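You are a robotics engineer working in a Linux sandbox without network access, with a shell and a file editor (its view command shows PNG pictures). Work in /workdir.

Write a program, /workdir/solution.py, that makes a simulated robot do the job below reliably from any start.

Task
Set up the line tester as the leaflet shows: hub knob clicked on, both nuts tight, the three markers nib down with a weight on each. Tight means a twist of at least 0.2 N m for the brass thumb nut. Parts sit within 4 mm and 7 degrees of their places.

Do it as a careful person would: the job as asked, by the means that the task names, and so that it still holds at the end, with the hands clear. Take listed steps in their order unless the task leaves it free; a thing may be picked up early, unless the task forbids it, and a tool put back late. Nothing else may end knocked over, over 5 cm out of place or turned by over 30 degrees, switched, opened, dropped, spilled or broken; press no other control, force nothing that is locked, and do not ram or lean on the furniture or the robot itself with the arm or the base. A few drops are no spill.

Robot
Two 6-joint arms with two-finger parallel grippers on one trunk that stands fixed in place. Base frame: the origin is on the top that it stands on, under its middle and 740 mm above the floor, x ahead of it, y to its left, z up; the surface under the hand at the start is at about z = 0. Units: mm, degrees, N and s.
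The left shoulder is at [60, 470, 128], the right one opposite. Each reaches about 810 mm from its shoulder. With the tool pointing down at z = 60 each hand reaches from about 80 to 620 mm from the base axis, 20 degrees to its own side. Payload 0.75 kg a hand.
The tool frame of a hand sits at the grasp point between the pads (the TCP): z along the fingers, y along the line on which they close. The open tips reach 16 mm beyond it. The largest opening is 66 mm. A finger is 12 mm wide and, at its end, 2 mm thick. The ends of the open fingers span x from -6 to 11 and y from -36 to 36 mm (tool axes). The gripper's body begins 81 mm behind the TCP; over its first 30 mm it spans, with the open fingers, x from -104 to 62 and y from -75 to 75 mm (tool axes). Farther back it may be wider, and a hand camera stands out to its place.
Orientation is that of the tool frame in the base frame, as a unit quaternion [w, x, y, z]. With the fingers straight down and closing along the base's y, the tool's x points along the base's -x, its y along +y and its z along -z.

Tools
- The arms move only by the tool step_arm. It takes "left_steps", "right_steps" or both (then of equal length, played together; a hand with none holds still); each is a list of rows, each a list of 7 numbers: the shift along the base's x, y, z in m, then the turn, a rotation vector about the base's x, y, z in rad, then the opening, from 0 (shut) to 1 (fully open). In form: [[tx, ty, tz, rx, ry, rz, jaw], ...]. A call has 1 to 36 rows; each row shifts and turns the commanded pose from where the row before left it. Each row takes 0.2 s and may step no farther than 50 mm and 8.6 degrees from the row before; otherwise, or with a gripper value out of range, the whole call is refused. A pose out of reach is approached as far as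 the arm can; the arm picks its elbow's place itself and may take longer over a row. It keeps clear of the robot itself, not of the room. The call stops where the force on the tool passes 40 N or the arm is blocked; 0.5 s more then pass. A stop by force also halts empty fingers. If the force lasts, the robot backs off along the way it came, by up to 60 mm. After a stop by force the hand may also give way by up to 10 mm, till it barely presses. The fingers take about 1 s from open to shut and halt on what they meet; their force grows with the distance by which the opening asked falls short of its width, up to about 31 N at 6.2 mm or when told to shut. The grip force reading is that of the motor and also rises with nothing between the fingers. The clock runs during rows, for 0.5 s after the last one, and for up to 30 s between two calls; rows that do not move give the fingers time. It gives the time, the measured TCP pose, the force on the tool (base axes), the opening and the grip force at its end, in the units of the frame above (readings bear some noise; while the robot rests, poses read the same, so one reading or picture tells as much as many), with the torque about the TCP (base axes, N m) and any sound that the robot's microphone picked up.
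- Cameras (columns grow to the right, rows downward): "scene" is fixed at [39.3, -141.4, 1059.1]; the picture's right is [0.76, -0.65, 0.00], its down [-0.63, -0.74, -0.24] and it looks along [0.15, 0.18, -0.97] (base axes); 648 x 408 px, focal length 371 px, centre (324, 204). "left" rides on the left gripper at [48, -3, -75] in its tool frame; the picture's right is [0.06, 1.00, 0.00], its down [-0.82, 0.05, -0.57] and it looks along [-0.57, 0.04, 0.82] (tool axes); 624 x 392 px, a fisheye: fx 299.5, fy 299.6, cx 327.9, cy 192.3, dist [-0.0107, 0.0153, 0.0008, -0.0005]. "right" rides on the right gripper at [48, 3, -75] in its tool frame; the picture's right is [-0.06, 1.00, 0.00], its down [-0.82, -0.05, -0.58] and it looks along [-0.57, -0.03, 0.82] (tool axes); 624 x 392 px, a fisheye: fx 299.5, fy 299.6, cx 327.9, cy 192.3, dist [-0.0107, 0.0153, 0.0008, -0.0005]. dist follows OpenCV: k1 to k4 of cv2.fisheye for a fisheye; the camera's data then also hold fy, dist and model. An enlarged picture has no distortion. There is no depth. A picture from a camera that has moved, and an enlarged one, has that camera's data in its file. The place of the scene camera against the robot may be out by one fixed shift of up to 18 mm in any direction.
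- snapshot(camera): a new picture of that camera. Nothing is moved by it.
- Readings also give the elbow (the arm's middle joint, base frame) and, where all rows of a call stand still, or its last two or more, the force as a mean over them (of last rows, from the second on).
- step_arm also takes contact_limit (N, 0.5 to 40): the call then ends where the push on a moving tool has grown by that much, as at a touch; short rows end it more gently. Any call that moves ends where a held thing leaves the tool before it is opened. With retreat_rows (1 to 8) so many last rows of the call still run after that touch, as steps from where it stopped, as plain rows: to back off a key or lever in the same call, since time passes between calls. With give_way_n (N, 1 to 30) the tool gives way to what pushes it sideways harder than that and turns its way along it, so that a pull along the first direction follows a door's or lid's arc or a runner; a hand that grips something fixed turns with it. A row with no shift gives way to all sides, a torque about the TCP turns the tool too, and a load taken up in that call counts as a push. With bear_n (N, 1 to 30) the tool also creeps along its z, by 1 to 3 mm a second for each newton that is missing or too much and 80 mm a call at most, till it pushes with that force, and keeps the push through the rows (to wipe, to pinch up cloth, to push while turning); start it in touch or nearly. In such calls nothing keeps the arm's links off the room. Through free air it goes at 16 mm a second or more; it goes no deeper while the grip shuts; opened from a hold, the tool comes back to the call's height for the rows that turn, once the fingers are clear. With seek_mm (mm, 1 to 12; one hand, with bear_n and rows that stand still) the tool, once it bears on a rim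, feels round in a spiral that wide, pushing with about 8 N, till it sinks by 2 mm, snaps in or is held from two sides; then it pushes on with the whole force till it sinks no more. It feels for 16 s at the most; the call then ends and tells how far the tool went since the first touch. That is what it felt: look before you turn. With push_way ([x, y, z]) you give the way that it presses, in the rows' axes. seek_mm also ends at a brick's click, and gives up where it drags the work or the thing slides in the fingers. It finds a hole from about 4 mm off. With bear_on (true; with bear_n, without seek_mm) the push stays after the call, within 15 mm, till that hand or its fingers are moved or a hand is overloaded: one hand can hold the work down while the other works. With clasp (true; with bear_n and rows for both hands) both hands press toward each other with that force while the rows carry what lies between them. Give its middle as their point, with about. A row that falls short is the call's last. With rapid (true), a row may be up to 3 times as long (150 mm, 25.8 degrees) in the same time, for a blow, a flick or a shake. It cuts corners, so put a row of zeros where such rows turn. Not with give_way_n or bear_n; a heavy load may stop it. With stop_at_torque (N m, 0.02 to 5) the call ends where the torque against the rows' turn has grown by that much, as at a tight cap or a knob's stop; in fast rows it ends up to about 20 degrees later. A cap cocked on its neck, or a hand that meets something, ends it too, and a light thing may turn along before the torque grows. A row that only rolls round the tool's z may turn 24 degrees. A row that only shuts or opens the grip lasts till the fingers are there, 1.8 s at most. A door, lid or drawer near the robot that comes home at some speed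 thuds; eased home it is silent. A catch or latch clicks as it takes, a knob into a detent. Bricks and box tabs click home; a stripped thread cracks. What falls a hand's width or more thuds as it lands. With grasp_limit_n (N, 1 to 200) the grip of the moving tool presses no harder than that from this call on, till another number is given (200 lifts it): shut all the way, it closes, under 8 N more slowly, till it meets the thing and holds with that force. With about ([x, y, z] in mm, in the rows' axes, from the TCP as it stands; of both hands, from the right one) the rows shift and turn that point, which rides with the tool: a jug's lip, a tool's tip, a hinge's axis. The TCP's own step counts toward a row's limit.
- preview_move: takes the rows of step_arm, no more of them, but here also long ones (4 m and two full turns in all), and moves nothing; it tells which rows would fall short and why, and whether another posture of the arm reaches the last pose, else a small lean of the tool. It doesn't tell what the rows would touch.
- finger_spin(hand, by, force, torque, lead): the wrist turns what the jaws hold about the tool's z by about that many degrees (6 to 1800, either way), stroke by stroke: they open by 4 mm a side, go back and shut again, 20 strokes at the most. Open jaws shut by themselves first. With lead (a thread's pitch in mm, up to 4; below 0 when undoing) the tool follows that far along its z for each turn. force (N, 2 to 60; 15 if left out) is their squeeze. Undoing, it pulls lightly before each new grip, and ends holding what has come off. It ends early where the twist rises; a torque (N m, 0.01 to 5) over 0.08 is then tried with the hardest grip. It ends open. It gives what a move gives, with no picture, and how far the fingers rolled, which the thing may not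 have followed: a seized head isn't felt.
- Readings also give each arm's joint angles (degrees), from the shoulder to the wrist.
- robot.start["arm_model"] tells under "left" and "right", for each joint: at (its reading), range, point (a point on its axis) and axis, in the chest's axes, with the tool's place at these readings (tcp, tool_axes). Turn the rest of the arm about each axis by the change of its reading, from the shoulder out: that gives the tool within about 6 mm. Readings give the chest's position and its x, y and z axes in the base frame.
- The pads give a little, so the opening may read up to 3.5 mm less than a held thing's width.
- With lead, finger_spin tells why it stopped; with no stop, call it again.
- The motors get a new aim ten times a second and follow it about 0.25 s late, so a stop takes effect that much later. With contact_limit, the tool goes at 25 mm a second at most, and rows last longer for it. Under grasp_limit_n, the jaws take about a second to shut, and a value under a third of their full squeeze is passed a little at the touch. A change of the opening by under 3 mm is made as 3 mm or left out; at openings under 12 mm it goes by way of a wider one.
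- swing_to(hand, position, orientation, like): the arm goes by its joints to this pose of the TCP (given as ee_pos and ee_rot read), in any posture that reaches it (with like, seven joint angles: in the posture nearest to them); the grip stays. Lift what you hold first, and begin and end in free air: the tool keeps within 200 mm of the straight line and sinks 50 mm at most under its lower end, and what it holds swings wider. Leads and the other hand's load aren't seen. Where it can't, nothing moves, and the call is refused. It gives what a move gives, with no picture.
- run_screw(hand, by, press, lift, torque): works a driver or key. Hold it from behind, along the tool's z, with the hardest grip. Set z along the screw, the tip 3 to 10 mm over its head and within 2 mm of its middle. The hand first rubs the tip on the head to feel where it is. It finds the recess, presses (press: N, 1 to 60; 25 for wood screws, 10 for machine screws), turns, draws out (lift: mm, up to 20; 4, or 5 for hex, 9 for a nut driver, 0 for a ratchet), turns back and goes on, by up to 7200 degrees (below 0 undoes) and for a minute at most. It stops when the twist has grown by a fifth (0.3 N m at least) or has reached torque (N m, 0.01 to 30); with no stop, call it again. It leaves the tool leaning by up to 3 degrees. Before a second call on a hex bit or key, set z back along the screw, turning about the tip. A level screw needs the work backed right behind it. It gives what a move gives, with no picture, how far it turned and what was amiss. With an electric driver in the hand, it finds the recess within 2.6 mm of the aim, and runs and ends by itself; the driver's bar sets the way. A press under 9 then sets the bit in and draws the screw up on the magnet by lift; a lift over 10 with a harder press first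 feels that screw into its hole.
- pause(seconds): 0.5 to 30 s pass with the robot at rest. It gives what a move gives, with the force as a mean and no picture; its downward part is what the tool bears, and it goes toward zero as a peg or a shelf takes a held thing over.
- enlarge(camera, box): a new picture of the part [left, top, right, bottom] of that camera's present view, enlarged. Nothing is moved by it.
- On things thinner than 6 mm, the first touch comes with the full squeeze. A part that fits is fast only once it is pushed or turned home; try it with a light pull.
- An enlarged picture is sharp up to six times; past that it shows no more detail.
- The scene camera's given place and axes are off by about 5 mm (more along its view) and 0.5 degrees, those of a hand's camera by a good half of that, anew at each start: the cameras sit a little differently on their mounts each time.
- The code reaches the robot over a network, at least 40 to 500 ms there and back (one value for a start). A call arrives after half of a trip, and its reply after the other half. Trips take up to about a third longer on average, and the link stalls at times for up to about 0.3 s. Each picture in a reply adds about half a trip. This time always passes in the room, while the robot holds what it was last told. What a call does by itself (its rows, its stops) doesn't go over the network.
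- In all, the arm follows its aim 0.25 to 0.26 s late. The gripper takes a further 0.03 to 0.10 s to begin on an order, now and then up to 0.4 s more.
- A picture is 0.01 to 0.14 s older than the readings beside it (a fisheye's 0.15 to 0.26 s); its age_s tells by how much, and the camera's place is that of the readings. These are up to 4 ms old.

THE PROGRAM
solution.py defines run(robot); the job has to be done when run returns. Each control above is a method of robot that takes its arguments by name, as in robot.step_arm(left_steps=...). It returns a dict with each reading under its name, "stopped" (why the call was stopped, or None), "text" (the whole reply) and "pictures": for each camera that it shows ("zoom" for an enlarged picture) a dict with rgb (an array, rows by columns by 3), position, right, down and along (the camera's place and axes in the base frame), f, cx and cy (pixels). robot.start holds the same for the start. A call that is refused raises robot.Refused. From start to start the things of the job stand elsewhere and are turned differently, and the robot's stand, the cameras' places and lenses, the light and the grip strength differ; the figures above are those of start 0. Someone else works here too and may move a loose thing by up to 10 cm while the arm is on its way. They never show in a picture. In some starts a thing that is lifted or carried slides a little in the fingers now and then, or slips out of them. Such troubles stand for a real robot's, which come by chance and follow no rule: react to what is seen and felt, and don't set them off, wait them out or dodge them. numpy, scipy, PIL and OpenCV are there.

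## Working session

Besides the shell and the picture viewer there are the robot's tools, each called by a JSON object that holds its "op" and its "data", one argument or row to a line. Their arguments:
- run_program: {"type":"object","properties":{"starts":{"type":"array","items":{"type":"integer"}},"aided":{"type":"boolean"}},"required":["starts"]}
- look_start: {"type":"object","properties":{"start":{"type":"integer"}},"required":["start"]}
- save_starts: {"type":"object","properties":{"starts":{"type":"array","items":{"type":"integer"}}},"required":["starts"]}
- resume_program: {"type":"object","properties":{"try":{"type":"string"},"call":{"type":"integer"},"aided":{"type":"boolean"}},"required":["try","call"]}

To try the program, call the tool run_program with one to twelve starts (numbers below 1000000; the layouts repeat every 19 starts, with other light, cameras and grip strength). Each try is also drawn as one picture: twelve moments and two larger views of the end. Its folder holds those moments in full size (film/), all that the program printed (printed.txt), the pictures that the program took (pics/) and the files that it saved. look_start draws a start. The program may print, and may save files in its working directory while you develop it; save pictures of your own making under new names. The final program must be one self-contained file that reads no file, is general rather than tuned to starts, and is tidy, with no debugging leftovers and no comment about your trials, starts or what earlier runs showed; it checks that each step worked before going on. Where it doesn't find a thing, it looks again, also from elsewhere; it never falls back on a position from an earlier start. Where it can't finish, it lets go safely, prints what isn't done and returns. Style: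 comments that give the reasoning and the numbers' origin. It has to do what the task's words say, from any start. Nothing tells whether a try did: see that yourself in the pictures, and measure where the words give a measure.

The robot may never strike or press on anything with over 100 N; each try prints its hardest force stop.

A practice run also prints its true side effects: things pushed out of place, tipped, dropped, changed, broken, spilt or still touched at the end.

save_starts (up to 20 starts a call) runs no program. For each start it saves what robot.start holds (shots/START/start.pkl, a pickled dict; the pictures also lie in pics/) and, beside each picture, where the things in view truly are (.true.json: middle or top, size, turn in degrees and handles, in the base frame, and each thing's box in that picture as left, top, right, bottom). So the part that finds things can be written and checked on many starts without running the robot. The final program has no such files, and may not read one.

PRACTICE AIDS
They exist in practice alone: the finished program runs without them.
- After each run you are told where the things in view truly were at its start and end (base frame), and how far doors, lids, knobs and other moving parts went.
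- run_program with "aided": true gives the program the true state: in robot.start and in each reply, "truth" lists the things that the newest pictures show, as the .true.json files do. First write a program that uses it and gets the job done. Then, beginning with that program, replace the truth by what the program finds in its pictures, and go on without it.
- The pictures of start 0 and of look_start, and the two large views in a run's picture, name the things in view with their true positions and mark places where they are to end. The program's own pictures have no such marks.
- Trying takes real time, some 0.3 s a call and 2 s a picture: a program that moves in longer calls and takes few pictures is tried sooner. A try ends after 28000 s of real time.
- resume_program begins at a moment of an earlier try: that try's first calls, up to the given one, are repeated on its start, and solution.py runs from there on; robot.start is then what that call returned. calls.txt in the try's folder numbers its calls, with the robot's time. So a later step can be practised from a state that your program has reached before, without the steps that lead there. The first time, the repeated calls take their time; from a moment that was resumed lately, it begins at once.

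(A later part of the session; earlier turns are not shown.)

```bash
cd /workdir; cat runs/011_start11/trace.txt
```

```text
   6   15  tester 0.71 [368.1 -22.6 0.0]
   8   22       jaw 20 20.4 0.1
  10   24       jaw 66.0 65.7 0.0
  11   24     fingers True [-0.4 -0.2 0.4 0.0 -0.1 0.1]
  12   26     reg (np.float64(0.83), np.float64(296.849999999999)) [8.2 12.4 -0.1] [0.9 -2.5 2.3]
  17   31     reg (np.float64(0.81), np.float64(287.299999999999)) [-0.2 -0.3 -0.5] [0.0 0.2 0.1]
  22   36     reg (np.float64(0.74), np.float64(221.44999999999936)) [-1.1 -0.5 -2.6] [0.2 -0.2 -0.1]
  27   41     reg (np.float64(0.87), np.float64(163.0999999999995)) [-0.6 3.7 2.6] [-0.3 0.2 0.1]
  32   46     reg (np.float64(0.94), np.float64(80.99999999999976)) [-0.2 0.2 0.2] [-0.0 0.0 0.1]
  37   52     reg (np.float64(0.85), np.float64(300.849999999999)) [0.6 0.1 0.3] [0.0 0.1 0.0]
  42   57     reg (np.float64(0.88), np.float64(220.1999999999993)) [-0.7 -0.3 0.7] [0.1 -0.1 -0.0]
  48   67       jaw 20 20.4 0.0
  50   69       jaw 66.0 65.7 0.1
  51   70     fingers True [-3.6 3.0 -2.4 0.0 0.0 -0.0]
  52   71     reg (np.float64(0.73), np.float64(277.19999999999914)) [9.4 9.7 0.9] [0.8 0.8 -2.8]
  57   75     reg (np.float64(0.76), np.float64(336.29999999999893)) [0.6 0.5 0.5] [-0.0 0.1 -0.0]
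  62   80     reg (np.float64(0.84), np.float64(275.29999999999905)) [-0.6 0.2 0.2] [-0.0 0.0 -0.0]
  67   85     reg None [-0.0 0.0 0.0] [0.0 0.0 0.0]
  72   90     reg (np.float64(0.72), np.float64(214.8499999999994)) [-0.6 -0.5 0.3] [-0.0 -0.3 0.0]
  77   95     reg (np.float64(0.84), np.float64(147.14999999999958)) [-0.2 0.5 0.1] [-0.0 -0.1 -0.0]
  82  101     reg (np.float64(0.88), np.float64(175.7999999999995)) [-3.4 -0.4 0.4] [-0.2 -0.7 0.1]
  87  106     reg (np.float64(0.72), np.float64(269.2999999999994)) [-0.0 -0.2 -12.2] [-0.1 0.7 0.0]
  91  114    found 4 
  91  132    found 26 
  91  132   inspect weig [-90,406,14] t91 e31
  99  158    found 2 weig [-89,406,14] t91 e56; weig [-89,399,14] t90 e15
  99  158   inspect weig [-23,402,13] t90 e25
 106  174    found 1 weig [-22,402,14] t90 e45
 106  174  PARTS brid [-150,0,26] t0 e202; card [50,-271,40] t0 e134; turn [42,270,24] t0 e124; bush [-137,-318,22] t0 e109; bush [-26,-172,22] t0 e102; bush [46,-171,22] t0 e85; slee [-78,-172,38] t0 e73; mark [-91,275,82] t1 e66; ring [-83,-219,11] t0 e66; mark [-91,335,82] t1 e62; mark [-91,215,82] t1 e53; knob [15,-361,20] t0 e52; nut [-77,171,16] t0 e45; nut [134,-320,15] t0 e41; weig [-146,302,20] t0 e39; slee [137,36,38] t0 e17; weig [-89,406,14] t91 e56; weig [-22,402,14] t90 e45 | missing []
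 106  174  CHECKPOINT 0
 106  174  Counter({(34, 'blue'): 9, (74, 'grey'): 8, (-55, 'red'): 5})
 106  174  STEP 1 bearing ring
 106  176   leg bearing ring cost 8.4 right alpha 0 tool tilt 0 seat
 109  183    measure 0.88/169 moved [0.2 0.4 0.4] bearing ring rig[-82.4 -218.9 11.6] t0.2 (err[0.6 0.1 -1.4] true t0)
 110  185       appr [0.4 0.5 -0.9 -0.1 -0.0 0.3]
 111  185       glide [0.3 -0.1 -0.5 0.3 0.1 -0.1] F [0.5 1.8 4.0]
 112  189       jaw 0 30.9 27.0
 113  193       glide [-0.7 -2.5 -1.2 -0.1 0.2 -0.1] F [0.2 1.3 -6.1]
 114  194    hold 0.92/177 w 30.9 moved [-0.1 -0.1 -0.9] [0.1 1.6 -0.0] bearing ring rig[-82.9 -221.5 47.0] t2.2 (err[0.1 0.5 -1.0] true t0)
 114  194     route right 44 short 0.7
 117  203     reg (np.float64(0.85), np.float64(151.74999999999943)) [-0.7 0.0 0.4] [-0.1 -0.1 0.1]
 118  204    hold 0.87/175 w 30.9 moved [0.2 0.1 0.0] [0.2 -2.3 0.0] bearing ring rig[8.9 19.1 60.5] t1.8 (err[-0.1 0.1 -0.5] true t1)
 119  206       appr [-0.8 0.4 1.0 -0.1 0.1 0.1]
 120  208       appr [-0.6 -0.5 -0.4 0.1 -0.0 -0.2]
 121  210       appr [0.8 0.3 -0.1 -0.1 -0.2 0.3]
 122  212       appr [-0.2 -1.0 -1.2 -0.1 -0.1 0.0]
 123  214       appr [0.6 1.1 2.8 0.3 0.2 -0.3]
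 124  216       appr [0.3 -1.7 -3.0 -0.0 0.3 0.0]
 125  217       appr [0.5 0.1 1.7 -0.2 -0.2 0.1]
 126  219       glide [0.3 0.0 1.4 0.0 -0.2 0.1] F [0.7 2.2 3.1]
 127  221       glide [0.5 0.4 2.5 0.1 -0.3 -0.0] F [5.2 7.2 11.0]
 127  221    lower True [0.6 0.4 -0.5] calls 2
 127  221    put tool tilt 0 q [54 43 61  2 78 -4]
 128  226       jaw 42 41.8 0.0
 129  229       glide [-1.4 -1.1 -5.6 -0.4 0.4 0.0] F [1.2 1.1 -5.2]
 130  230    measure 0.87/147 moved [0.3 0.3 -0.2] bearing ring rig[0.3 0.3 24.8] t0.1 (err[0.3 0.3 -0.2] true t0)
 130  230  MOUNTED bearing ring
 130  230  CHECKPOINT 1
 130  230  STEP 2 turntable
 130  231   leg turntable cost 6.3 left alpha 10 tool tilt 10 seat
 134  239    measure 0.82/122 moved [0.3 -0.7 -0.2] turntable rig[42.7 269.3 23.3] t0.2 (err[0.7 -0.7 -0.7] true t0)
 135  241       appr [0.7 -1.6 1.4 0.1 0.0 -0.2]
 136  242       appr [-0.1 -0.4 0.2 -0.3 -0.1 0.1]
 137  243       glide [0.5 0.4 -0.3 -0.3 0.0 0.1] F [1.4 -1.2 3.6]
 138  247       jaw 0 15.3 27.2
 139  252       glide [-0.9 2.9 -7.1 0.7 0.7 0.3] F [1.8 -0.8 -9.3]
 140  253    hold 0.90/95 w 15.3 moved [-0.1 0.1 0.1] [-0.1 -0.2 -0.0] turntable rig[42.2 272.1 52.8] t1.1 (err[0.2 -0.9 -0.2] true t1)
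 143  265     reg None [0.0 -0.0 0.0] [0.0 0.0 0.0]
 144  266    hold 0.83/93 w 15.3 moved [-1.4 -0.0 7.0] [0.1 -0.0 0.0] turntable rig[-0.5 1.2 66.4] t0.4 (err[-0.5 -0.8 -1.6] true t1)
 145  268       appr [0.6 -0.3 -0.7 0.2 -0.1 0.0]
 146  270       appr [0.1 0.2 -3.0 0.1 0.2 0.1]
 147  272       appr [0.5 -0.3 -0.2 0.2 -0.1 0.2]
 148  276       glide [-0.5 -0.5 2.7 -0.2 -0.4 -0.1] F [2.4 -5.9 6.9]
 148  276    lower True [-0.3 -0.6 -0.2] calls 1
 148  276    put tool tilt 11 q [-62  44  55   6  71 144]
 149  279       jaw 26 26.2 0.0
 150  280       glide [-0.9 0.1 -4.3 0.6 -0.1 -0.3] F [0.4 -0.2 -5.1]
 151  281    measure 0.86/123 moved [-0.5 -0.8 -0.4] turntable rig[-0.5 -0.8 42.8] t0.3 (err[-0.5 -0.8 -1.2] true t0)
 151  281  MOUNTED turntable
 151  281  CHECKPOINT 2
 151  281  STEP 3 card
 157  295     reg None [0.0 0.0 -0.0] [0.0 0.0 0.0]
 158  295    measure 0.88/156 moved [0.0 0.2 -0.1] card rig[50.3 -270.3 39.7] t0.2 (err[0.3 -0.3 -0.3] true t0)
 159  297       appr [0.2 1.7 0.8 0.5 -0.2 -0.1]
 160  298       glide [-1.7 -0.2 -0.6 0.0 -0.1 0.2] F [-5.0 -1.4 2.1]
 161  301       jaw 0 5.7 27.1
 163  311       glide [-0.7 -0.2 0.4 -0.4 0.1 0.3] F [0.6 -1.6 -6.0]
 167  326     reg (np.float64(0.87), np.float64(216.49999999999937)) [-0.6 1.0 -0.2] [-0.1 -0.0 -0.1]
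 168  327    watch 0.95/136 w 0.8 moved [0.3 0.6 1.9] [-0.4 0.0 0.1] card rig[-2.0 0.9 83.2] t15.5 (err[0.0 -0.1 0.2] true t15)
 169  329       appr [0.5 -0.5 2.6 0.3 -0.2 -0.1]
 170  331       appr [0.3 -0.3 1.0 0.1 0.0 0.1]
 171  331    watch 0.95/138 w 0.8 moved [0.2 -0.2 -0.1] [0.1 -0.0 -0.2] card rig[-0.6 -0.5 70.0] t14.8 (err[0.4 -0.5 -0.0] true t15)
 172  334       glide [1.1 -0.4 0.8 -0.0 -0.3 -0.0] F [0.5 0.6 2.3]
 172  334    lower True [1.2 -0.4 -2.4] calls 1
 173  336    watch 0.97/140 w 0.8 moved [-0.1 -0.5 0.2] [0.6 -0.0 -0.0] card rig[-0.0 -0.3 58.7] t14.6 (err[-0.0 -0.3 -0.3] true t15)
 174  340       jaw 14 13.9 0.2
 175  345       jaw 40 39.9 0.2
 176  351       glide [-0.2 -0.2 0.4 0.1 0.0 -0.1] F [-9.9 -2.2 2.6]
 177  351    measure 0.99/164 moved [0.7 0.9 0.5] card rig[0.1 0.2 38.5] t0.0 (err[0.1 0.2 0.5] true t0)
 177  351  MOUNTED card
 177  351  CHECKPOINT 3
 177  351  STEP 4 hub knob
 177  352   leg hub knob cost 6.0 right alpha 0 tool tilt 0 seat
 183  366    measure 0.84/158 moved [-0.1 0.1 -0.2] hub knob rig[15.1 -360.4 20.2] t0.0 (err[0.1 -0.4 -0.8] true t0)
 184  367       appr [0.1 0.4 0.2 -0.1 0.1 0.2]
 185  368       glide [0.6 -0.3 0.7 0.0 0.0 -0.2] F [2.4 1.0 4.7]
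 186  371       jaw 0 26.7 27.6
 187  375       glide [-1.6 -1.3 -0.6 0.2 0.4 -0.1] F [0.6 0.2 -5.6]
 188  376    hold 0.81/161 w 26.7 moved [-0.2 -0.1 0.3] [0.2 0.0 -0.0] hub knob rig[12.9 -362.0 53.6] t0.4 (err[-0.1 0.0 -1.4] true t0)
 191  385     reg (np.float64(0.88), np.float64(137.99999999999957)) [0.5 -0.5 0.0] [0.2 0.2 0.1]
 192  386    hold 0.87/161 w 26.7 moved [0.0 -0.0 -0.2] [-0.0 -0.1 0.0] hub knob rig[10.4 18.1 91.7] t0.7 (err[0.4 0.1 -0.3] true t1)
 193  387    measure 0.94/110 moved [0.6 0.8 0.6] turntable rig[0.2 0.0 43.4] t0.0 (err[0.2 0.0 -0.6] true t0)
 194  391       appr [0.3 0.0 -0.4 -0.2 0.1 0.1]
 195  393       appr [-0.3 -0.7 -1.0 0.1 0.1 -0.1]
 196  395       appr [0.6 1.6 2.2 0.1 -0.4 -0.0]
 197  397       appr [-0.9 -0.2 -1.0 -0.2 0.1 0.2]
 198  399       appr [0.1 -0.2 -0.4 0.1 0.1 -0.2]
 199  401       glide [0.1 -0.2 1.2 0.2 0.1 -0.2] F [2.1 2.9 3.3]
 200  406       glide [-0.5 -0.5 2.6 0.3 -0.0 -0.0] F [0.5 1.3 2.9]
 200  406    lower True [-0.5 -0.4 -0.4] calls 2
 200  406    put tool tilt 0 q [54 41 59  2 82 -3]
 201  435     TEXT step_arm heard: snap
 203  446       jaw 38 38.0 0.1
 204  450       glide [-1.0 -0.8 -2.7 -0.3 0.3 -0.1] F [1.5 2.3 -4.3]
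 205  451    measure 0.70/158 moved [0.9 1.0 0.8] hub knob rig[0.4 0.2 51.1] t0.2 (err[0.4 0.2 0.1] true t0)
 205  451  MOUNTED hub knob
 205  451  CHECKPOINT 4
 205  451  STEP 5 sleeve
 205  452   leg sleeve cost 5.4 right alpha 10 tool tilt 10 seat
 207  457    measure 0.93/106 moved [0.3 0.3 -1.0] sleeve rig[-77.5 -171.9 36.7] t0.2 (err[0.5 0.1 -1.3] true t0)
 208  459       appr [-0.2 -0.1 0.5 0.0 -0.1 -0.1]
 209  460       glide [-0.1 -0.2 -0.4 0.1 0.3 -0.0] F [0.7 0.5 3.8]
 210  463       jaw 0 18.9 26.6
 211  466       glide [-0.2 -0.9 -2.3 -0.3 0.5 0.1] F [0.1 1.0 -5.9]
 212  467    hold 0.71/112 w 18.9 moved [0.6 -0.1 -1.4] [-0.1 -0.3 -0.0] sleeve rig[-78.0 -173.4 71.7] t0.6 (err[-0.0 -0.4 -0.3] true t1)
 214  473     reg (np.float64(0.93), np.float64(142.0499999999996)) [-0.0 0.2 0.3] [-0.1 -0.0 0.0]
 215  474    hold 0.70/108 w 18.9 moved [-1.1 -0.1 1.9] [-0.2 0.7 -0.0] sleeve rig[24.1 -121.3 157.8] t0.8 (err[0.1 -0.3 -1.2] true t0)
 216  477       appr [1.4 -1.4 -0.5 -0.1 -0.1 0.1]
 217  479       appr [-1.3 1.0 0.8 0.2 -0.1 0.1]
 218  481       appr [0.5 -0.0 0.3 -0.2 0.0 0.1]
 219  482       glide [0.1 -0.1 0.5 -0.1 -0.1 0.0] F [1.4 1.1 3.8]
 220  487       glide [-0.2 -0.7 1.8 0.1 -0.2 0.2] F [1.7 2.7 4.5]
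 221  499       glide [0.5 -0.5 1.7 0.3 0.0 -0.0] F [1.7 0.6 5.9]
 221  499    lower True [0.5 -0.2 -1.3] calls 3
 221  499    put tool tilt 10 q [42 26 85 10 77 56]
 222  502       jaw 30 29.8 0.0
 223  503       glide [-0.7 -1.7 -1.9 -0.3 0.3 -0.4] F [1.2 0.2 -5.3]
 224  504    measure 0.82/80 moved [0.3 -0.3 -0.0] sleeve rig[0.3 -114.3 50.0] t0.1 (err[0.3 -0.3 -0.0] true t0)
 224  504  MOUNTED sleeve
 224  504  CHECKPOINT 5
 224  504  STEP 6 sleeve
 224  505   leg sleeve cost 6.5 left alpha 30 tool tilt 30 seat
 228  515    measure 0.87/85 moved [-1.0 -0.1 -0.2] sleeve rig[136.5 35.6 37.4] t0.1 (err[-0.5 -0.4 -0.6] true t0)
 229  517       appr [-0.2 -2.4 3.2 -0.2 -0.4 -0.1]
 230  518       appr [-0.8 -0.4 -1.0 0.0 0.1 -0.0]
 231  519       glide [1.4 -0.4 2.3 -0.1 -0.2 0.2] F [1.4 -1.8 3.9]
 232  520       glide [1.7 -0.8 2.3 -0.2 -0.1 0.0] F [7.2 -6.3 0.2]
 233  523       jaw 0 18.7 26.6
 234  528       glide [0.3 0.8 -9.9 0.7 0.7 0.2] F [1.4 -1.4 -5.8]
 235  529    hold 0.69/100 w 18.7 moved [-0.6 0.3 0.2] [0.1 -2.4 0.1] sleeve rig[135.8 37.5 65.0] t3.5 (err[-1.2 0.5 -1.0] true t1)
 239  547     reg (np.float64(0.86), np.float64(146.9999999999996)) [0.7 0.9 -0.0] [0.0 0.1 -0.1]
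 240  548    hold 0.81/94 w 18.7 moved [1.2 -0.3 -0.9] [0.1 2.5 0.1] sleeve rig[-23.4 107.6 158.2] t2.7 (err[-0.4 0.6 0.2] true t3)
 241  551       appr [0.4 -0.0 1.2 0.1 0.2 0.1]
 242  553       appr [-0.1 -0.9 0.4 0.1 -0.2 -0.3]
 243  556       appr [0.4 0.2 -0.7 -0.0 0.1 0.2]
 244  557       glide [0.3 -0.1 -1.0 0.0 0.1 0.1] F [0.9 -0.4 2.4]
 245  561       glide [-0.1 -0.0 -0.7 0.1 0.1 -0.0] F [0.3 -0.9 3.2]
 246  573       glide [0.4 -0.5 3.8 0.0 -0.4 -0.4] F [-0.6 -0.4 7.6]
 246  573    lower True [0.7 -0.6 0.9] calls 3
 246  573    put tool tilt 31 q [-65  26  90  35  62  81]
 247  576       jaw 30 29.6 0.0
 248  577       glide [-1.9 1.8 -6.1 0.7 0.4 -0.4] F [0.8 -1.0 -5.7]
 249  578    measure 0.80/60 moved [0.5 -1.1 -1.5] sleeve rig[0.5 112.9 48.5] t0.6 (err[0.5 -1.1 -1.5] true t0)
 249  578  MOUNTED sleeve
 249  578  CHECKPOINT 6
 249  578  STEP 7 bridge
 249  578   leg bridge cost 6.0 right alpha 0 tool tilt 0 seat
 253  588    measure 0.90/331 moved [0.2 0.4 -0.2] bridge rig[-149.8 0.0 25.6] t0.1 (err[0.2 0.0 0.6] true t0)
 254  590       appr [-0.6 0.1 0.9 0.0 -0.1 0.1]
 255  591       glide [0.7 -0.2 0.3 0.0 -0.0 0.2] F [0.3 1.9 3.5]
 256  594       jaw 0 39.7 27.1
 257  599     TEXT step_arm stopped in row 7 (right hand): the held thing left the tool; the commanded pose is now the measured one
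 257  599  TROUBLE the right arm stopped: stopped in row 7 (right hand): the held thing left the tool; the commanded pose is now the measured one
 257  599  cpu 54.405291225
```

```bash
cd /workdir; cat src/30_kit.py src/45_hand.py src/60_plan.py
```

```text
# ---------------------------------------------------------------------------
# The kit. Its sizes were measured in close-ups, to about 0.3 mm. The tester's frame lies on the
# bench under the spindle, with the coloured dots toward -x. A part's frame lies in the middle of
# its foot, with z up as the leaflet has it mounted.
# ---------------------------------------------------------------------------

BOARD_TOP, PLATE_TOP, SPINDLE_TOP, POST_TOP = 9, 21, 41, 109
POSTS, HOLES, DOT_X = (-114, 114), (74, 34, -55), -86
STAND_RADIUS = 30

BOARD = Body([Box((-179.7, -380, 0), (139.7, 380, BOARD_TOP))])
PLATE = Body([Box((-94.6, -134.7, BOARD_TOP), (94.6, 134.7, PLATE_TOP)),
              Drum(4, PLATE_TOP, SPINDLE_TOP, (0, 1.5), foot_seen=False),
              *[Drum(4, PLATE_TOP, POST_TOP, (0, 1), (0, y), foot_seen=False) for y in POSTS],
              *[Mark(5.3, PLATE_TOP, at=(DOT_X, y)) for y in HOLES]])
HOLDERS = [Body([Box((-107, 198, BOARD_TOP), (-73, 352, 64), seen=False)]),  # the markers' block
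           Body([Drum(STAND_RADIUS, BOARD_TOP, 39, at=(50, -270), seen=False),  # the card's stand and its peg
                 Drum(6, 39, 47, at=(50, -270), seen=False)]),
           Body([Box((-176, y - 7, BOARD_TOP), (-124, y + 7, 19), seen=False) for y in (-70, 70)])]  # bridge rests
CLOTH = [(28, -444), (8, -444), (-45, -492), (-45, -640), (15, -700), (100, -560), (85, -482)]
KEEP_OFF = [Body([Hull([(x, y, z) for x, y in CLOTH for z in (0, 15)] + [*circle(50, 50, 8, (15, -550))[0]]),
                  Box((-110, -645, 0), (-45, -484, 30), seen=False)]),
            Body([Hull([(x, y, z) for x, z in ((163, 0), (298, 282), (330, 0)) for y in (-20, 412)])])]  # leaflet

# How a part may be found resting: (tilt of its axis in degrees, height over what is under it,
# number of headings to try). 26 degrees is a part with one side on the board's edge.
STANDS = [(0, 0, 1)]
TUMBLES = [(0, 0, 1), (26, 0, 8), (90, 0, 16), (180, 0, 1)]


class Kind(Body):
    """A sort of part. It is gripped across width, at one of the heights in grips."""

    def __init__(self, name, colour, shapes, width, grips, stances, seldom=(), count=1):
        super().__init__(shapes)
        self.name, self.colour, self.count = name, colour, count
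        self.width, self.grips, self.stances, self.seldom = width, grips, stances, seldom
        self.height, self.middle = self.corners[:, 2].max(), self.middle * Z
        self.kind, self.mounted, self.evidence = self, False, 0.0


RING = Kind('bearing ring', 'yellow', [Drum(16, 0, 8), Mark(4.5, 8, 1, 1), Mark(4.5, 0, -1, 1)],
            32, (8, 9.5), [(0, 0, 1), (26, 0, 12)], [(50, 0, 12), (90, 0, 16)])
TURNTABLE = Kind('turntable', 'grey', [Drum(85, 0, 8), Drum(8, 8, 30, (0, 1.5), foot_seen=False)],
                 16, (19,), STANDS, [(5, 0, 12), (10, 0, 12)])
CARD = Kind('card', 'grey', [Drum(80, 0, 2), Mark(8.75, 2)],
            2, (), [(0, 30, 1)], [(0, 0, 1), (8, 0, 12), (16, 0, 12)])
KNOB = Kind('hub knob', 'red', [Drum(14, 0, 24, (0, 1.5)), Mark(8.2, 0, -1, 1)], 28, (14,), TUMBLES)
SLEEVE = Kind('sleeve', 'grey', [Drum(10, 0, 58, side=0.7), Mark(4.5, 58, 1, 1), Mark(4.5, 0, -1, 1)],
              20, (44, 30), [(0, 0, 1), (90, 0, 15)], [(78, 0, 24)], count=2)
BRIDGE = Kind('bridge', 'yellow', [Box((-20, -130, 0), (20, 130, 12)),
                                   *[Mark(11.9, 12, 1, 1, (0, y)) for y in HOLES],
                                   *[Mark(4.75, 12, 1, 1, (0, y)) for y in POSTS]],
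              40, (5,), [(0, 10, 1)], [(0, 0, 120), (0, 10, 120)])
NUT = Kind('nut', 'yellow', [Drum(13, 4, 16), Drum(8, 0, 4), Mark(4.3, 16), Mark(4.3, 0, -1)],
           26, (10, 6.5), TUMBLES, count=2)
BUSH = Kind('bush', 'grey', [Drum(15, 12, 28), Drum(11.5, 0, 12), Mark(8.5, 28, 1, 2), Mark(8.5, 0, -1)],
            30, (21, 16), TUMBLES, count=3)
MARKERS = {colour: Kind(name + ' marker', colour, [Drum(8, 122, 138, (0, 1)), Drum(8, 18, 122), Drum(3, 0, 18, seen=False)],
                        16, (120,), [(0, 4, 1)], [(90, 0, 60), (82, 0, 60)])
           for name, colour in (('black', 'grey'), ('blue', 'blue'), ('red', 'red'))}
WEIGHT = Kind('weight', 'grey', [Drum(12.5, 13, 22, (0, 1.5), side=FAINT), Drum(12.5, 0, 13, side=FAINT),
                                 Mark(8.4, 0, -1, 1)], 25, (12,), TUMBLES, count=3)
FLAT = [TURNTABLE, CARD, BRIDGE]  # others may come to lie on these
SMALL = [RING, KNOB, SLEEVE, NUT, BUSH, *MARKERS.values(), WEIGHT]


@functools.lru_cache(None)
def surface(kind):
    """Points all over a part, near enough to each other that no post passes between them."""
    axes = (np.linspace(a, b, int((b - a) / 7) + 2) for a, b in zip(kind.corners.min(0), kind.corners.max(0)))
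    grid = np.array(list(itertools.product(*axes)))
    return np.vstack([kind.corners, grid[kind.distance(grid) < 0.1]])
# ---------------------------------------------------------------------------
# The hand: its shape, its moves and its camera.
# ---------------------------------------------------------------------------

OPEN = 66.0
# Sections through a finger, measured with the other hand's camera: z, the span of x, and the
# inner and outer face counted from half the opening.
FINGER = np.array([(15.6, -1.5, 8.5, 0, 1.7), (-4.4, -8.7, 11.8, 0.5, 12.2), (-38, -20, 17, 3, 21),
                   (-50, -27, 27, 3, 23), (-78, -19, 19, 3, 23)])
# The fingers' rail, its drive, the two cameras and the wrist.
PALM = [Box((-20, -75, -108), (20, 75, -80)), Box((0, -30, -108), (38, 30, -80)),
        Box((43, -13, -95), (63, 13, -70)), Box((-104, -22, -140), (-55, 22, -92)),
        Box((-33, -33, -230), (33, 33, -108))]
PAD = np.array([2.5, 0, 9])  # where on the pads a part's axis is to lie
AHEAD = np.array([0, -0.36, 1])  # in a hand camera's axes, the middle of the band that the fingers leave free


class Trouble(Exception):
    """A step did not go as planned. It is tried again after a fresh look at the bench."""


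@functools.lru_cache(None)
def gripper(opening):
    """The gripper as solids, to tell what it hides."""
    sections = [[(x, opening / 2 + y, z) for x in (x0 - 1, x1 + 1) for y in (y0 - 0.5, y1 + 1)]
                for z, x0, x1, y0, y1 in FINGER + [1, 0, 0, 0, 0]]
    fingers = [Hull(np.array(a + b) * [1, side, 1]) for a, b in zip(sections, sections[1:]) for side in (-1, 1)]
    return Body(fingers + [PALM[0], *PALM[3:]])


@functools.lru_cache(None)
def gripper_skin(opening):
    """Points on the gripper, and the room that each wants: none at the tips, 7 mm at the palm."""
    points = []
    for z in (15.6, 12, 8, 4, 0, -4.4, -10, -16, -23, -30, -38, -44, -50, -60, -70):
        x0, x1, y0, y1 = (np.interp(-z, -FINGER[:, 0], FINGER[:, k]) for k in range(1, 5))
        points += [(x, side * (opening / 2 + y), z) for x in np.linspace(x0, x1, 3 if z > 0 else 5)
                   for y in (y0, y1) for side in (-1, 1)]
    for box in PALM:
        grid = np.array(list(itertools.product(*(np.linspace(a, b, int((b - a) / 22) + 2)
                                                 for a, b in zip(box.low, box.high)))))
        points += grid[box.distance(grid) > -1].tolist()
    points = np.array(points)
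    return points, np.interp(-points[:, 2], (-16, 10, 80), (0, 1, 7))


def eased(count):
    return (1 - np.cos(np.arange(1, count + 1) * np.pi / count)) / 2


def droop(q):
    """How far the arm's own weight turns each joint past its command (command against reading)."""
    forearm = q[1] + q[2]
    return DEG * np.array([0, 0.8 * np.sin(q[1] + 0.2) + 0.5 * np.sin(forearm) + 0.1, 0.4 * np.sin(forearm),
                           -0.7 * np.sin(forearm) * np.sin(q[3]) * np.sin(q[4]),
                           0.7 * (np.cos(forearm) * np.sin(q[4]) + np.sin(forearm) * np.cos(q[3]) * np.cos(q[4])), 0])


class Hand:
    """One arm. q is what its joints read, and T where its tool then truly is."""

    DRAG = np.array([0.18, 0.6, 0.28, 0.2, 0.2, 0.2]) * DEG  # friction stops a joint this far short
    REST = np.array([0, -18, 92, 0, 100, 0]) * DEG  # folded up beside the board, the tool 300 mm high
    LEVEL = np.array([0, -25, 135, 0, -25, 0]) * DEG  # the same with the wrist bent up, for the card

    def __init__(self, robot, side):
        self.robot, self.side = robot, side
        self.kinematics = Kinematics(robot.start, side)
        self.calibration = Calibration(self.kinematics)
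        self.q = self.kinematics.from_reading(robot.start[side + '_joint angles'])
        self.read(robot.start)
        picture = robot.start['pictures'][side]
        self.lens = Lens(picture)
        self.mount = self.given_mount = inv(self.kinematics.forward(self.q)) @ View(picture).T
        self.jaw, self.trim = OPEN, np.zeros(6)
        self.part = self.hold = self.source = None  # what is in the fingers, its pose in the tool's frame, and where it lay
        self.lose_track()

    @property
    def T(self):
        return self.calibration.true_pose(self.q)

    def read(self, reply):
        axes = Rotation.from_quat(np.roll(reply[self.side + '_ee_rot'], -1)).as_matrix()
        q = self.kinematics.inverse(pose(reply[self.side + '_ee_pos'], axes),
                                    self.kinematics.from_reading(reply[self.side + '_joint angles']))
        self.q = self.q if q is None else q
        self.width = reply[self.side + '_grip_width']
        return reply

    def lose_track(self):
        """After a stop or a move of the robot's own, its command is known only from the readings."""
        self.wanted, self.heading, self.in_step = self.q, np.zeros(6), False
        self.command = self.kinematics.forward(self.q - droop(self.q))

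    def swing_to(self, q):
        """Rows are relative; this is the one call that sets the command outright."""
        command = self.kinematics.forward(q - droop(q))
        try:
            self.read(self.robot.swing_to(
                hand=self.side, position=command[:3, 3].tolist(), like=self.kinematics.to_reading(q),
                orientation=np.roll(Rotation.from_matrix(command[:3, :3]).as_quat(), 1).tolist()))
        except self.robot.Refused:
            return False
        self.lose_track()
        if length(self.q - q) < 5 * DEG:
            self.wanted, self.command, self.in_step = q, command, True
        return self.in_step

    def get_in_step(self):
        """If this is refused, the estimate is still good to a few mm, which the next approach takes up."""
        return self.in_step or self.swing_to(self.wanted)

    def play(self, rows, **options):
        for k in range(0, len(rows), 36):
            steps = [[*map(float, row), self.jaw / OPEN] for row in rows[k:k + 36]]
            reply = self.read(self.robot.step_arm(**{self.side + '_steps': steps}, **options))
            if reply['stopped'] or 'out of reach' in reply['text']:
                self.lose_track()
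                raise Trouble(f'the {self.side} arm stopped: {reply["stopped"] or "out of reach"}')
        return reply

    def follow(self, postures, still=1):
        """Goes through the postures, one a row, with the command set ahead by droop and friction."""
        rows = []
        for q in postures:
            self.heading = np.clip(self.heading + (q - self.wanted) / (0.1 * DEG), -1, 1)
            command = self.kinematics.forward(q - droop(q) + self.heading * self.DRAG + self.trim)
            step = difference(command, self.command)
            count = int(max(length(step[:3]) / 48, length(step[3:]) / (8.4 * DEG))) + 1
            rows += [step * [1e-3, 1e-3, 1e-3, 1, 1, 1] / count] * count
            self.wanted, self.command = q, command
        return self.play(rows + [np.zeros(6)] * still)

    def swing(self, a, b, pace=22):
        """Postures from a to b, on average about pace mm apart at the hand, slow at both ends."""
        span = length((b - a) * [450, 450, 350, 200, 200, 220])
        return [a + (b - a) * share for share in eased(int(span / pace) + 2)] if span > 0.5 else []

    def joints_for(self, T, near=None):
        q = self.calibration.joints_for(T, self.wanted if near is None else near)
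        if self.kinematics.room(q) < -3:
            raise Trouble(f'a pose is out of the {self.side} arm\'s reach')
        return q

    def glide(self, T, pace=8, still=1):
        """Moves the tool straight to T."""
        start = self.calibration.true_pose(self.wanted)
        step = difference(T, start)
        count = int((length(step[:3]) + 150 * length(step[3:])) / pace) + 2
        return self.follow([self.joints_for(between(start, T, share)) for share in eased(count)], still)

    def approach(self, T, way=-Z):
        """Comes to T along way, and returns by how much the tool missed it.

        A joint with friction ends in the same place only if it comes from the same side. So each
        gets a short run-up in the sense in which it is to go on, and what it misses by is added
        to its command from then on.
        """
        q = self.joints_for(T)
        run = q - self.joints_for(pose(-12 * way) @ T, q)
        run = np.where(run < 0, -1, 1) * np.maximum(np.abs(run), 0.4 * DEG)
        self.follow(self.swing(self.wanted, q - run, 14) + [q - run * rest for rest in (1, 0.6, 0.3, 0.1, 0)], 2)
        # Only part of it: the encoders count in steps of 0.09 degrees, which is 0.7 mm at the hand.
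        self.trim = np.clip(self.trim + 0.6 * (q - self.q), -2 * DEG, 2 * DEG)
        return difference(self.T, T)

    def set_jaw(self, opening):
        self.jaw = float(np.clip(opening, 0, OPEN))
        return self.play([np.zeros(6)] * 2)

    def body(self):
        return gripper(round(self.width)).at(self.T)

    def links(self):
        """The upper arm and the forearm, as generous drums."""
        joints = [self.kinematics.shoulder, *self.kinematics.chain(self.q)[:2]]
        return [LINK.at(pose(a, align(Z, b - a))) for a, b in zip(joints, joints[1:])]

    def skin(self, q, opening):
        """Points on the gripper and in the forearm at a posture, and the room that each wants."""
        T = self.calibration.true_pose(q)
        points, room = gripper_skin(round(opening))
        forearm = np.linspace(self.kinematics.chain(q)[0], apply(T, -HAND * Z), 9)
        return np.vstack([apply(T, points), forearm]), np.r_[room, np.full(9, 50)]

    def look(self, point, radius):
        """A picture of so many mm round a point."""
        local = apply(inv(self.T @ self.mount), point)
        return self.picture(local, np.clip(radius / max(local[2], 1), 0.17, 0.95))

    def picture(self, direction, half):
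        view = View(self.robot.enlarge(camera=self.side, box=self.lens.box(direction, half))['pictures']['zoom'])
        q = self.kinematics.inverse(view.T @ inv(self.given_mount), self.q)
        self.q = self.q if q is None else q
        self.calibration.move_to(self.q)
        return self.place(view)

    def place(self, view):
        view.T = self.T @ self.mount
        if self.part:
            self.part.T = self.T @ self.hold
        view.screens = [self.body()]
        return view

    def find_own_fingers(self):
        """The camera sits some mm off its given place; the fingertips' outline tells where."""
        sights = []
        for opening in (20, OPEN):
            self.set_jaw(opening)
            view = self.look(apply(self.T, 10 * Z), 52)
            view.T = self.given_mount
            near, far = (np.array([x, self.width / 2 - 0.16, 15.6]) for x in (8.5, -1.5))
            outer = near + 1.7 * Y
            outline = [(near, far), (near, outer), (far, far + (-7.2, 2, -20)), (outer, outer + (3.3, 10.5, -20))]
            edges = [line(a * (1, side, 1), b * (1, side, 1), 1.2) for a, b in outline for side in (-1, 1)]
            sights.append((view, *map(np.vstack, zip(*edges))))
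        fits = []
        for offset in itertools.product((-2.5, 0, 2.5), (-2.5, 0, 2.5), (-2, 2)):
            start = pose(self.given_mount[:3, :3] @ offset)
            fit = Fit([(v, apply(start, p), t) for v, p, t in sights], any_way(3, 0.1), self.given_mount[:3, 3], 7)
            fits.append((fit.share, fit.motion @ start))
        share, motion = max(fits, key=lambda entry: entry[0])
        if share > 0.7:
            self.mount = inv(motion) @ self.given_mount
        return share > 0.7


LINK = Body([Drum(55, -40, 340, seen=False)])
# ---------------------------------------------------------------------------
# Planning: which hand takes a part, how, and where it is set down in between.
# ---------------------------------------------------------------------------

SPARE = 10  # the jaws open this much wider than a part: five times the hand's error on each side
# The card is wider than the jaws, so it is pinched 7 mm inside its rim. The jaws come on at one
# opening, and let it down onto the turntable at another, the widest that clears the turntable.
CARD_GRIP, CARD_TAKE, CARD_LEAVE = 73, 22, 40


@functools.lru_cache(None)
def holds(kind):
    """Poses of a part in the tool's frame: its axis crosses the pads, at every 10 degrees."""
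    spins = (90, -90) if kind is BRIDGE else (0,)
    return [pose(PAD * (Z if kind is NUT and not pitch else 1), ry((180 + pitch) * DEG) @ rz(spin * DEG)) @ shift(z=-grip)
            for pitch in range(0, 360, 10) for grip in kind.grips for spin in spins]


def rim_grip(side, pitch=0):
    """The tool's pose on the card's rim, pointing at its middle, with the camera on one side."""
    return pose((-CARD_GRIP, 0, 1), ry((90 + pitch) * DEG) @ rz(side * 90 * DEG)) @ pose(-PAD)


def pick_rise(part):
    """How far a part is lifted straight up: a marker has to leave its block."""
    return 70 if part.kind in MARKERS.values() else 35


class Planner:
    def __init__(self, bench):
        self.bench = bench

    def reach(self, hand, tools, near):
        """The cost of keeping near the joints' stops along these poses, and their postures."""
        postures = []
        for tool in tools:
            near = hand.calibration.joints_for(tool, near, 1)
            postures.append(near)
            if hand.kinematics.room(near) < 3:
                return np.inf, None
        room = min(map(hand.kinematics.room, postures))
        return 4 * np.exp(-room / 6) + 0.1 * (abs(near[3]) + abs(near[5])), postures

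    def squeeze(self, hand, q, opening, obstacles, offsets):
        """The cost of coming near to things, with the hand in a posture and shifted from there."""
        points, room = hand.skin(q, opening)
        gaps = self.bench.gaps(np.vstack([points + offset for offset in offsets]), np.tile(room, len(offsets)), obstacles)
        return 3 * np.exp(-gaps / 2.5).sum() if gaps.min() > 0.4 else np.inf

    def roomiest(self, hand, options, opening, obstacles):
        """The cost and tool pose of the best option: (cost so far, posture, tool pose, offsets on its way in)."""
        best = np.inf, None
        for cost, q, tool, offsets in sorted(options, key=lambda option: option[0]):
            if cost + 0.4 < best[0] and cost + self.squeeze(hand, q, opening, obstacles, offsets[:1]) < best[0]:
                cost += self.squeeze(hand, q, opening, obstacles, offsets)
                best = min(best, (cost, tool), key=lambda entry: entry[0])
        return best

    def station(self, hand, part, T, hold, rise):
        """The best turn about a part's axis from which to hold it at T: the cost and the tool's pose."""
        options = []
        for spin in range(0, 1 if part.kind is BRIDGE else 360, 15):
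            tool = T @ pose(axes=rz(spin * DEG)) @ inv(hold)
            if tool[2, 2] < -0.42 and abs(tool[2, 1]) < 0.3:
                cost, postures = self.reach(hand, (tool, shift(z=rise) @ tool), hand.REST)
                # A steep tool is steadier, and a camera that looks down sees more of the board.
                cost += 2.5 * (1 + tool[2, 2]) + 3 * abs(tool[2, 1]) + 1 + (tool @ hand.mount)[2, 2]
                if postures:
                    options.append((cost, postures[0], tool, np.outer((0, 14, 30), Z)))
        return self.roomiest(hand, options, part.width + SPARE, self.bench.things(part) + self.bench.furniture + [part.at(T)])

    def card_station(self, hand, T, grips, opening, left_out):
        """The best side from which to hold the card at T, in one of these grips."""
        options = []
        for heading, (rank, grip) in itertools.product(range(0, 360, 6), enumerate(grips)):
            tool = T @ pose(axes=rz(heading * DEG)) @ grip
            back = -unit(tool[:3, 2] * [1, 1, 0])
            offsets = [-3 * Z, 15 * back, 30 * back, 25 * Z]
            cost, postures = self.reach(hand, (tool, pose(30 * back) @ tool, shift(z=70) @ tool), hand.LEVEL)
            if postures:
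                options.append((cost + 1.2 * rank, postures[0], tool, offsets))
        obstacles = [body for body in self.bench.things() + self.bench.furniture if body not in left_out]
        return self.roomiest(hand, options, opening, obstacles)

    def card_place(self, hand, seat, hold, left_out):
        """The fingers' rail reaches 75 mm under the card, so the card goes on tilted, far rim first."""
        grips = [pose((0.5, 0, 80 * np.sin(tilt * DEG)), ry(tilt * DEG)) @ inv(hold) for tilt in (10.5, 12, 13.5, 15)]
        return self.card_station(hand, seat, grips, CARD_LEAVE, left_out)

    def card_leg(self, card, seat, left_out=()):
        """Cost, hand, hold and the tool's pose at the pick."""
        legs = []
        for hand, side in itertools.product(self.bench.hands, (-1, 1)):
            grips, hold = [rim_grip(side, pitch) for pitch in (14, 24, 28, 32, 36)], inv(rim_grip(side))
            cost, tool = self.card_station(hand, card.T, grips, CARD_TAKE, [card, *left_out])
            if tool is not None:
                legs.append((cost + self.card_place(hand, seat, hold, [card, *left_out])[0], hand, hold, tool))
        return min(legs, key=lambda leg: leg[0], default=(np.inf,))

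    def stations(self, part, T, rise, only=None):
        """For each hand and hold with which a part can be had at T, the cost and the tool's pose."""
        keys = only or itertools.product(self.bench.hands, range(len(holds(part.kind))))
        found = {(hand, k): self.station(hand, part, T, holds(part.kind)[k], rise) for hand, k in keys}
        return {key: entry for key, entry in found.items() if entry[1] is not None}

    def free_spots(self, part, wishes):
        """For each wished point, a level and roomy place near it."""
        bench = self.bench
        spots = apply(bench.frame, list(itertools.product(range(-240, 130, 12), range(-432, 433, 12), [0])))
        rim = circle(part.size + 10, 0, 8)[0]
        around = np.array([bench.heights(spots + step, bench.landmarks + bench.holders[:len(HOLDERS)]) for step in rim])
        spots = (spots + around[0][:, None] * Z)[(np.ptp(around, axis=0) < 1) & (around[0] < BOARD_TOP + 1)]
        room = np.min([body.distance(spots + 15 * Z) for body in bench.things(part)[2:] + bench.furniture[1:]], axis=0)
        spots, room = spots[room > part.size + 10], np.minimum(room[room > part.size + 10], 55 + part.size)
        best = {np.argmax(room - 0.2 * np.linalg.norm(spots - wish, axis=1)) for wish in wishes if len(spots)}
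        return spots[list(best)]

    def first_leg(self, part, seat, rise):
        """Cost, hand, hold, the tool's pose at the pick, and the part's next place on its way to the seat.

        A part that neither hand can take there in one hold is set down on the way, standing or
        lying, and taken anew: that passes it to the other hand, or turns it over.
        """
        toppled = bool(part.T[2, 2] < 0.5)
        starts = [part.T] + [end_for_end(part).T] * (part.kind in (RING, SLEEVE) and toppled)
        only = [(hand, 0) for hand in self.bench.hands] if part.kind is NUT else None  # spun about the tool's z
        picks = [self.stations(part, T, pick_rise(part)) for T in starts]
        onward = [(0, seat, self.stations(part, seat, rise, only))]

        def best_leg(*places):
            legs = [(4 + rest + cost + there[key][0], key[0], holds(part.kind)[key[1]], tool, T)
                    for stations in places for rest, T, there in onward
                    for key, (cost, tool) in stations.items() if key in there]
            return min(legs, key=lambda leg: leg[0], default=(np.inf,))

        if best_leg(*picks)[0] > 10 + min((cost for stations in picks for cost, _ in stations.values()), default=np.inf):
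            stances = [(0, 0)] + [(90, heading) for heading in range(0, 360, 45)] * toppled
            wishes = [part.centre, *(np.array([260, y, 0]) for y in (0, -110, 110))]  # where both arms reach
            poses = [resting(part.kind, tilt * DEG, heading * DEG, spot) for spot in self.free_spots(part, wishes)
                     for tilt, heading in stances if tilt or part.kind not in MARKERS.values()]
            stops = [(T, self.stations(part, T, 35)) for T in poses]
            for _ in range(2):
                onward = onward[:1] + [(best_leg(stations)[0], T, stations) for T, stations in stops]
        return best_leg(*picks)
```

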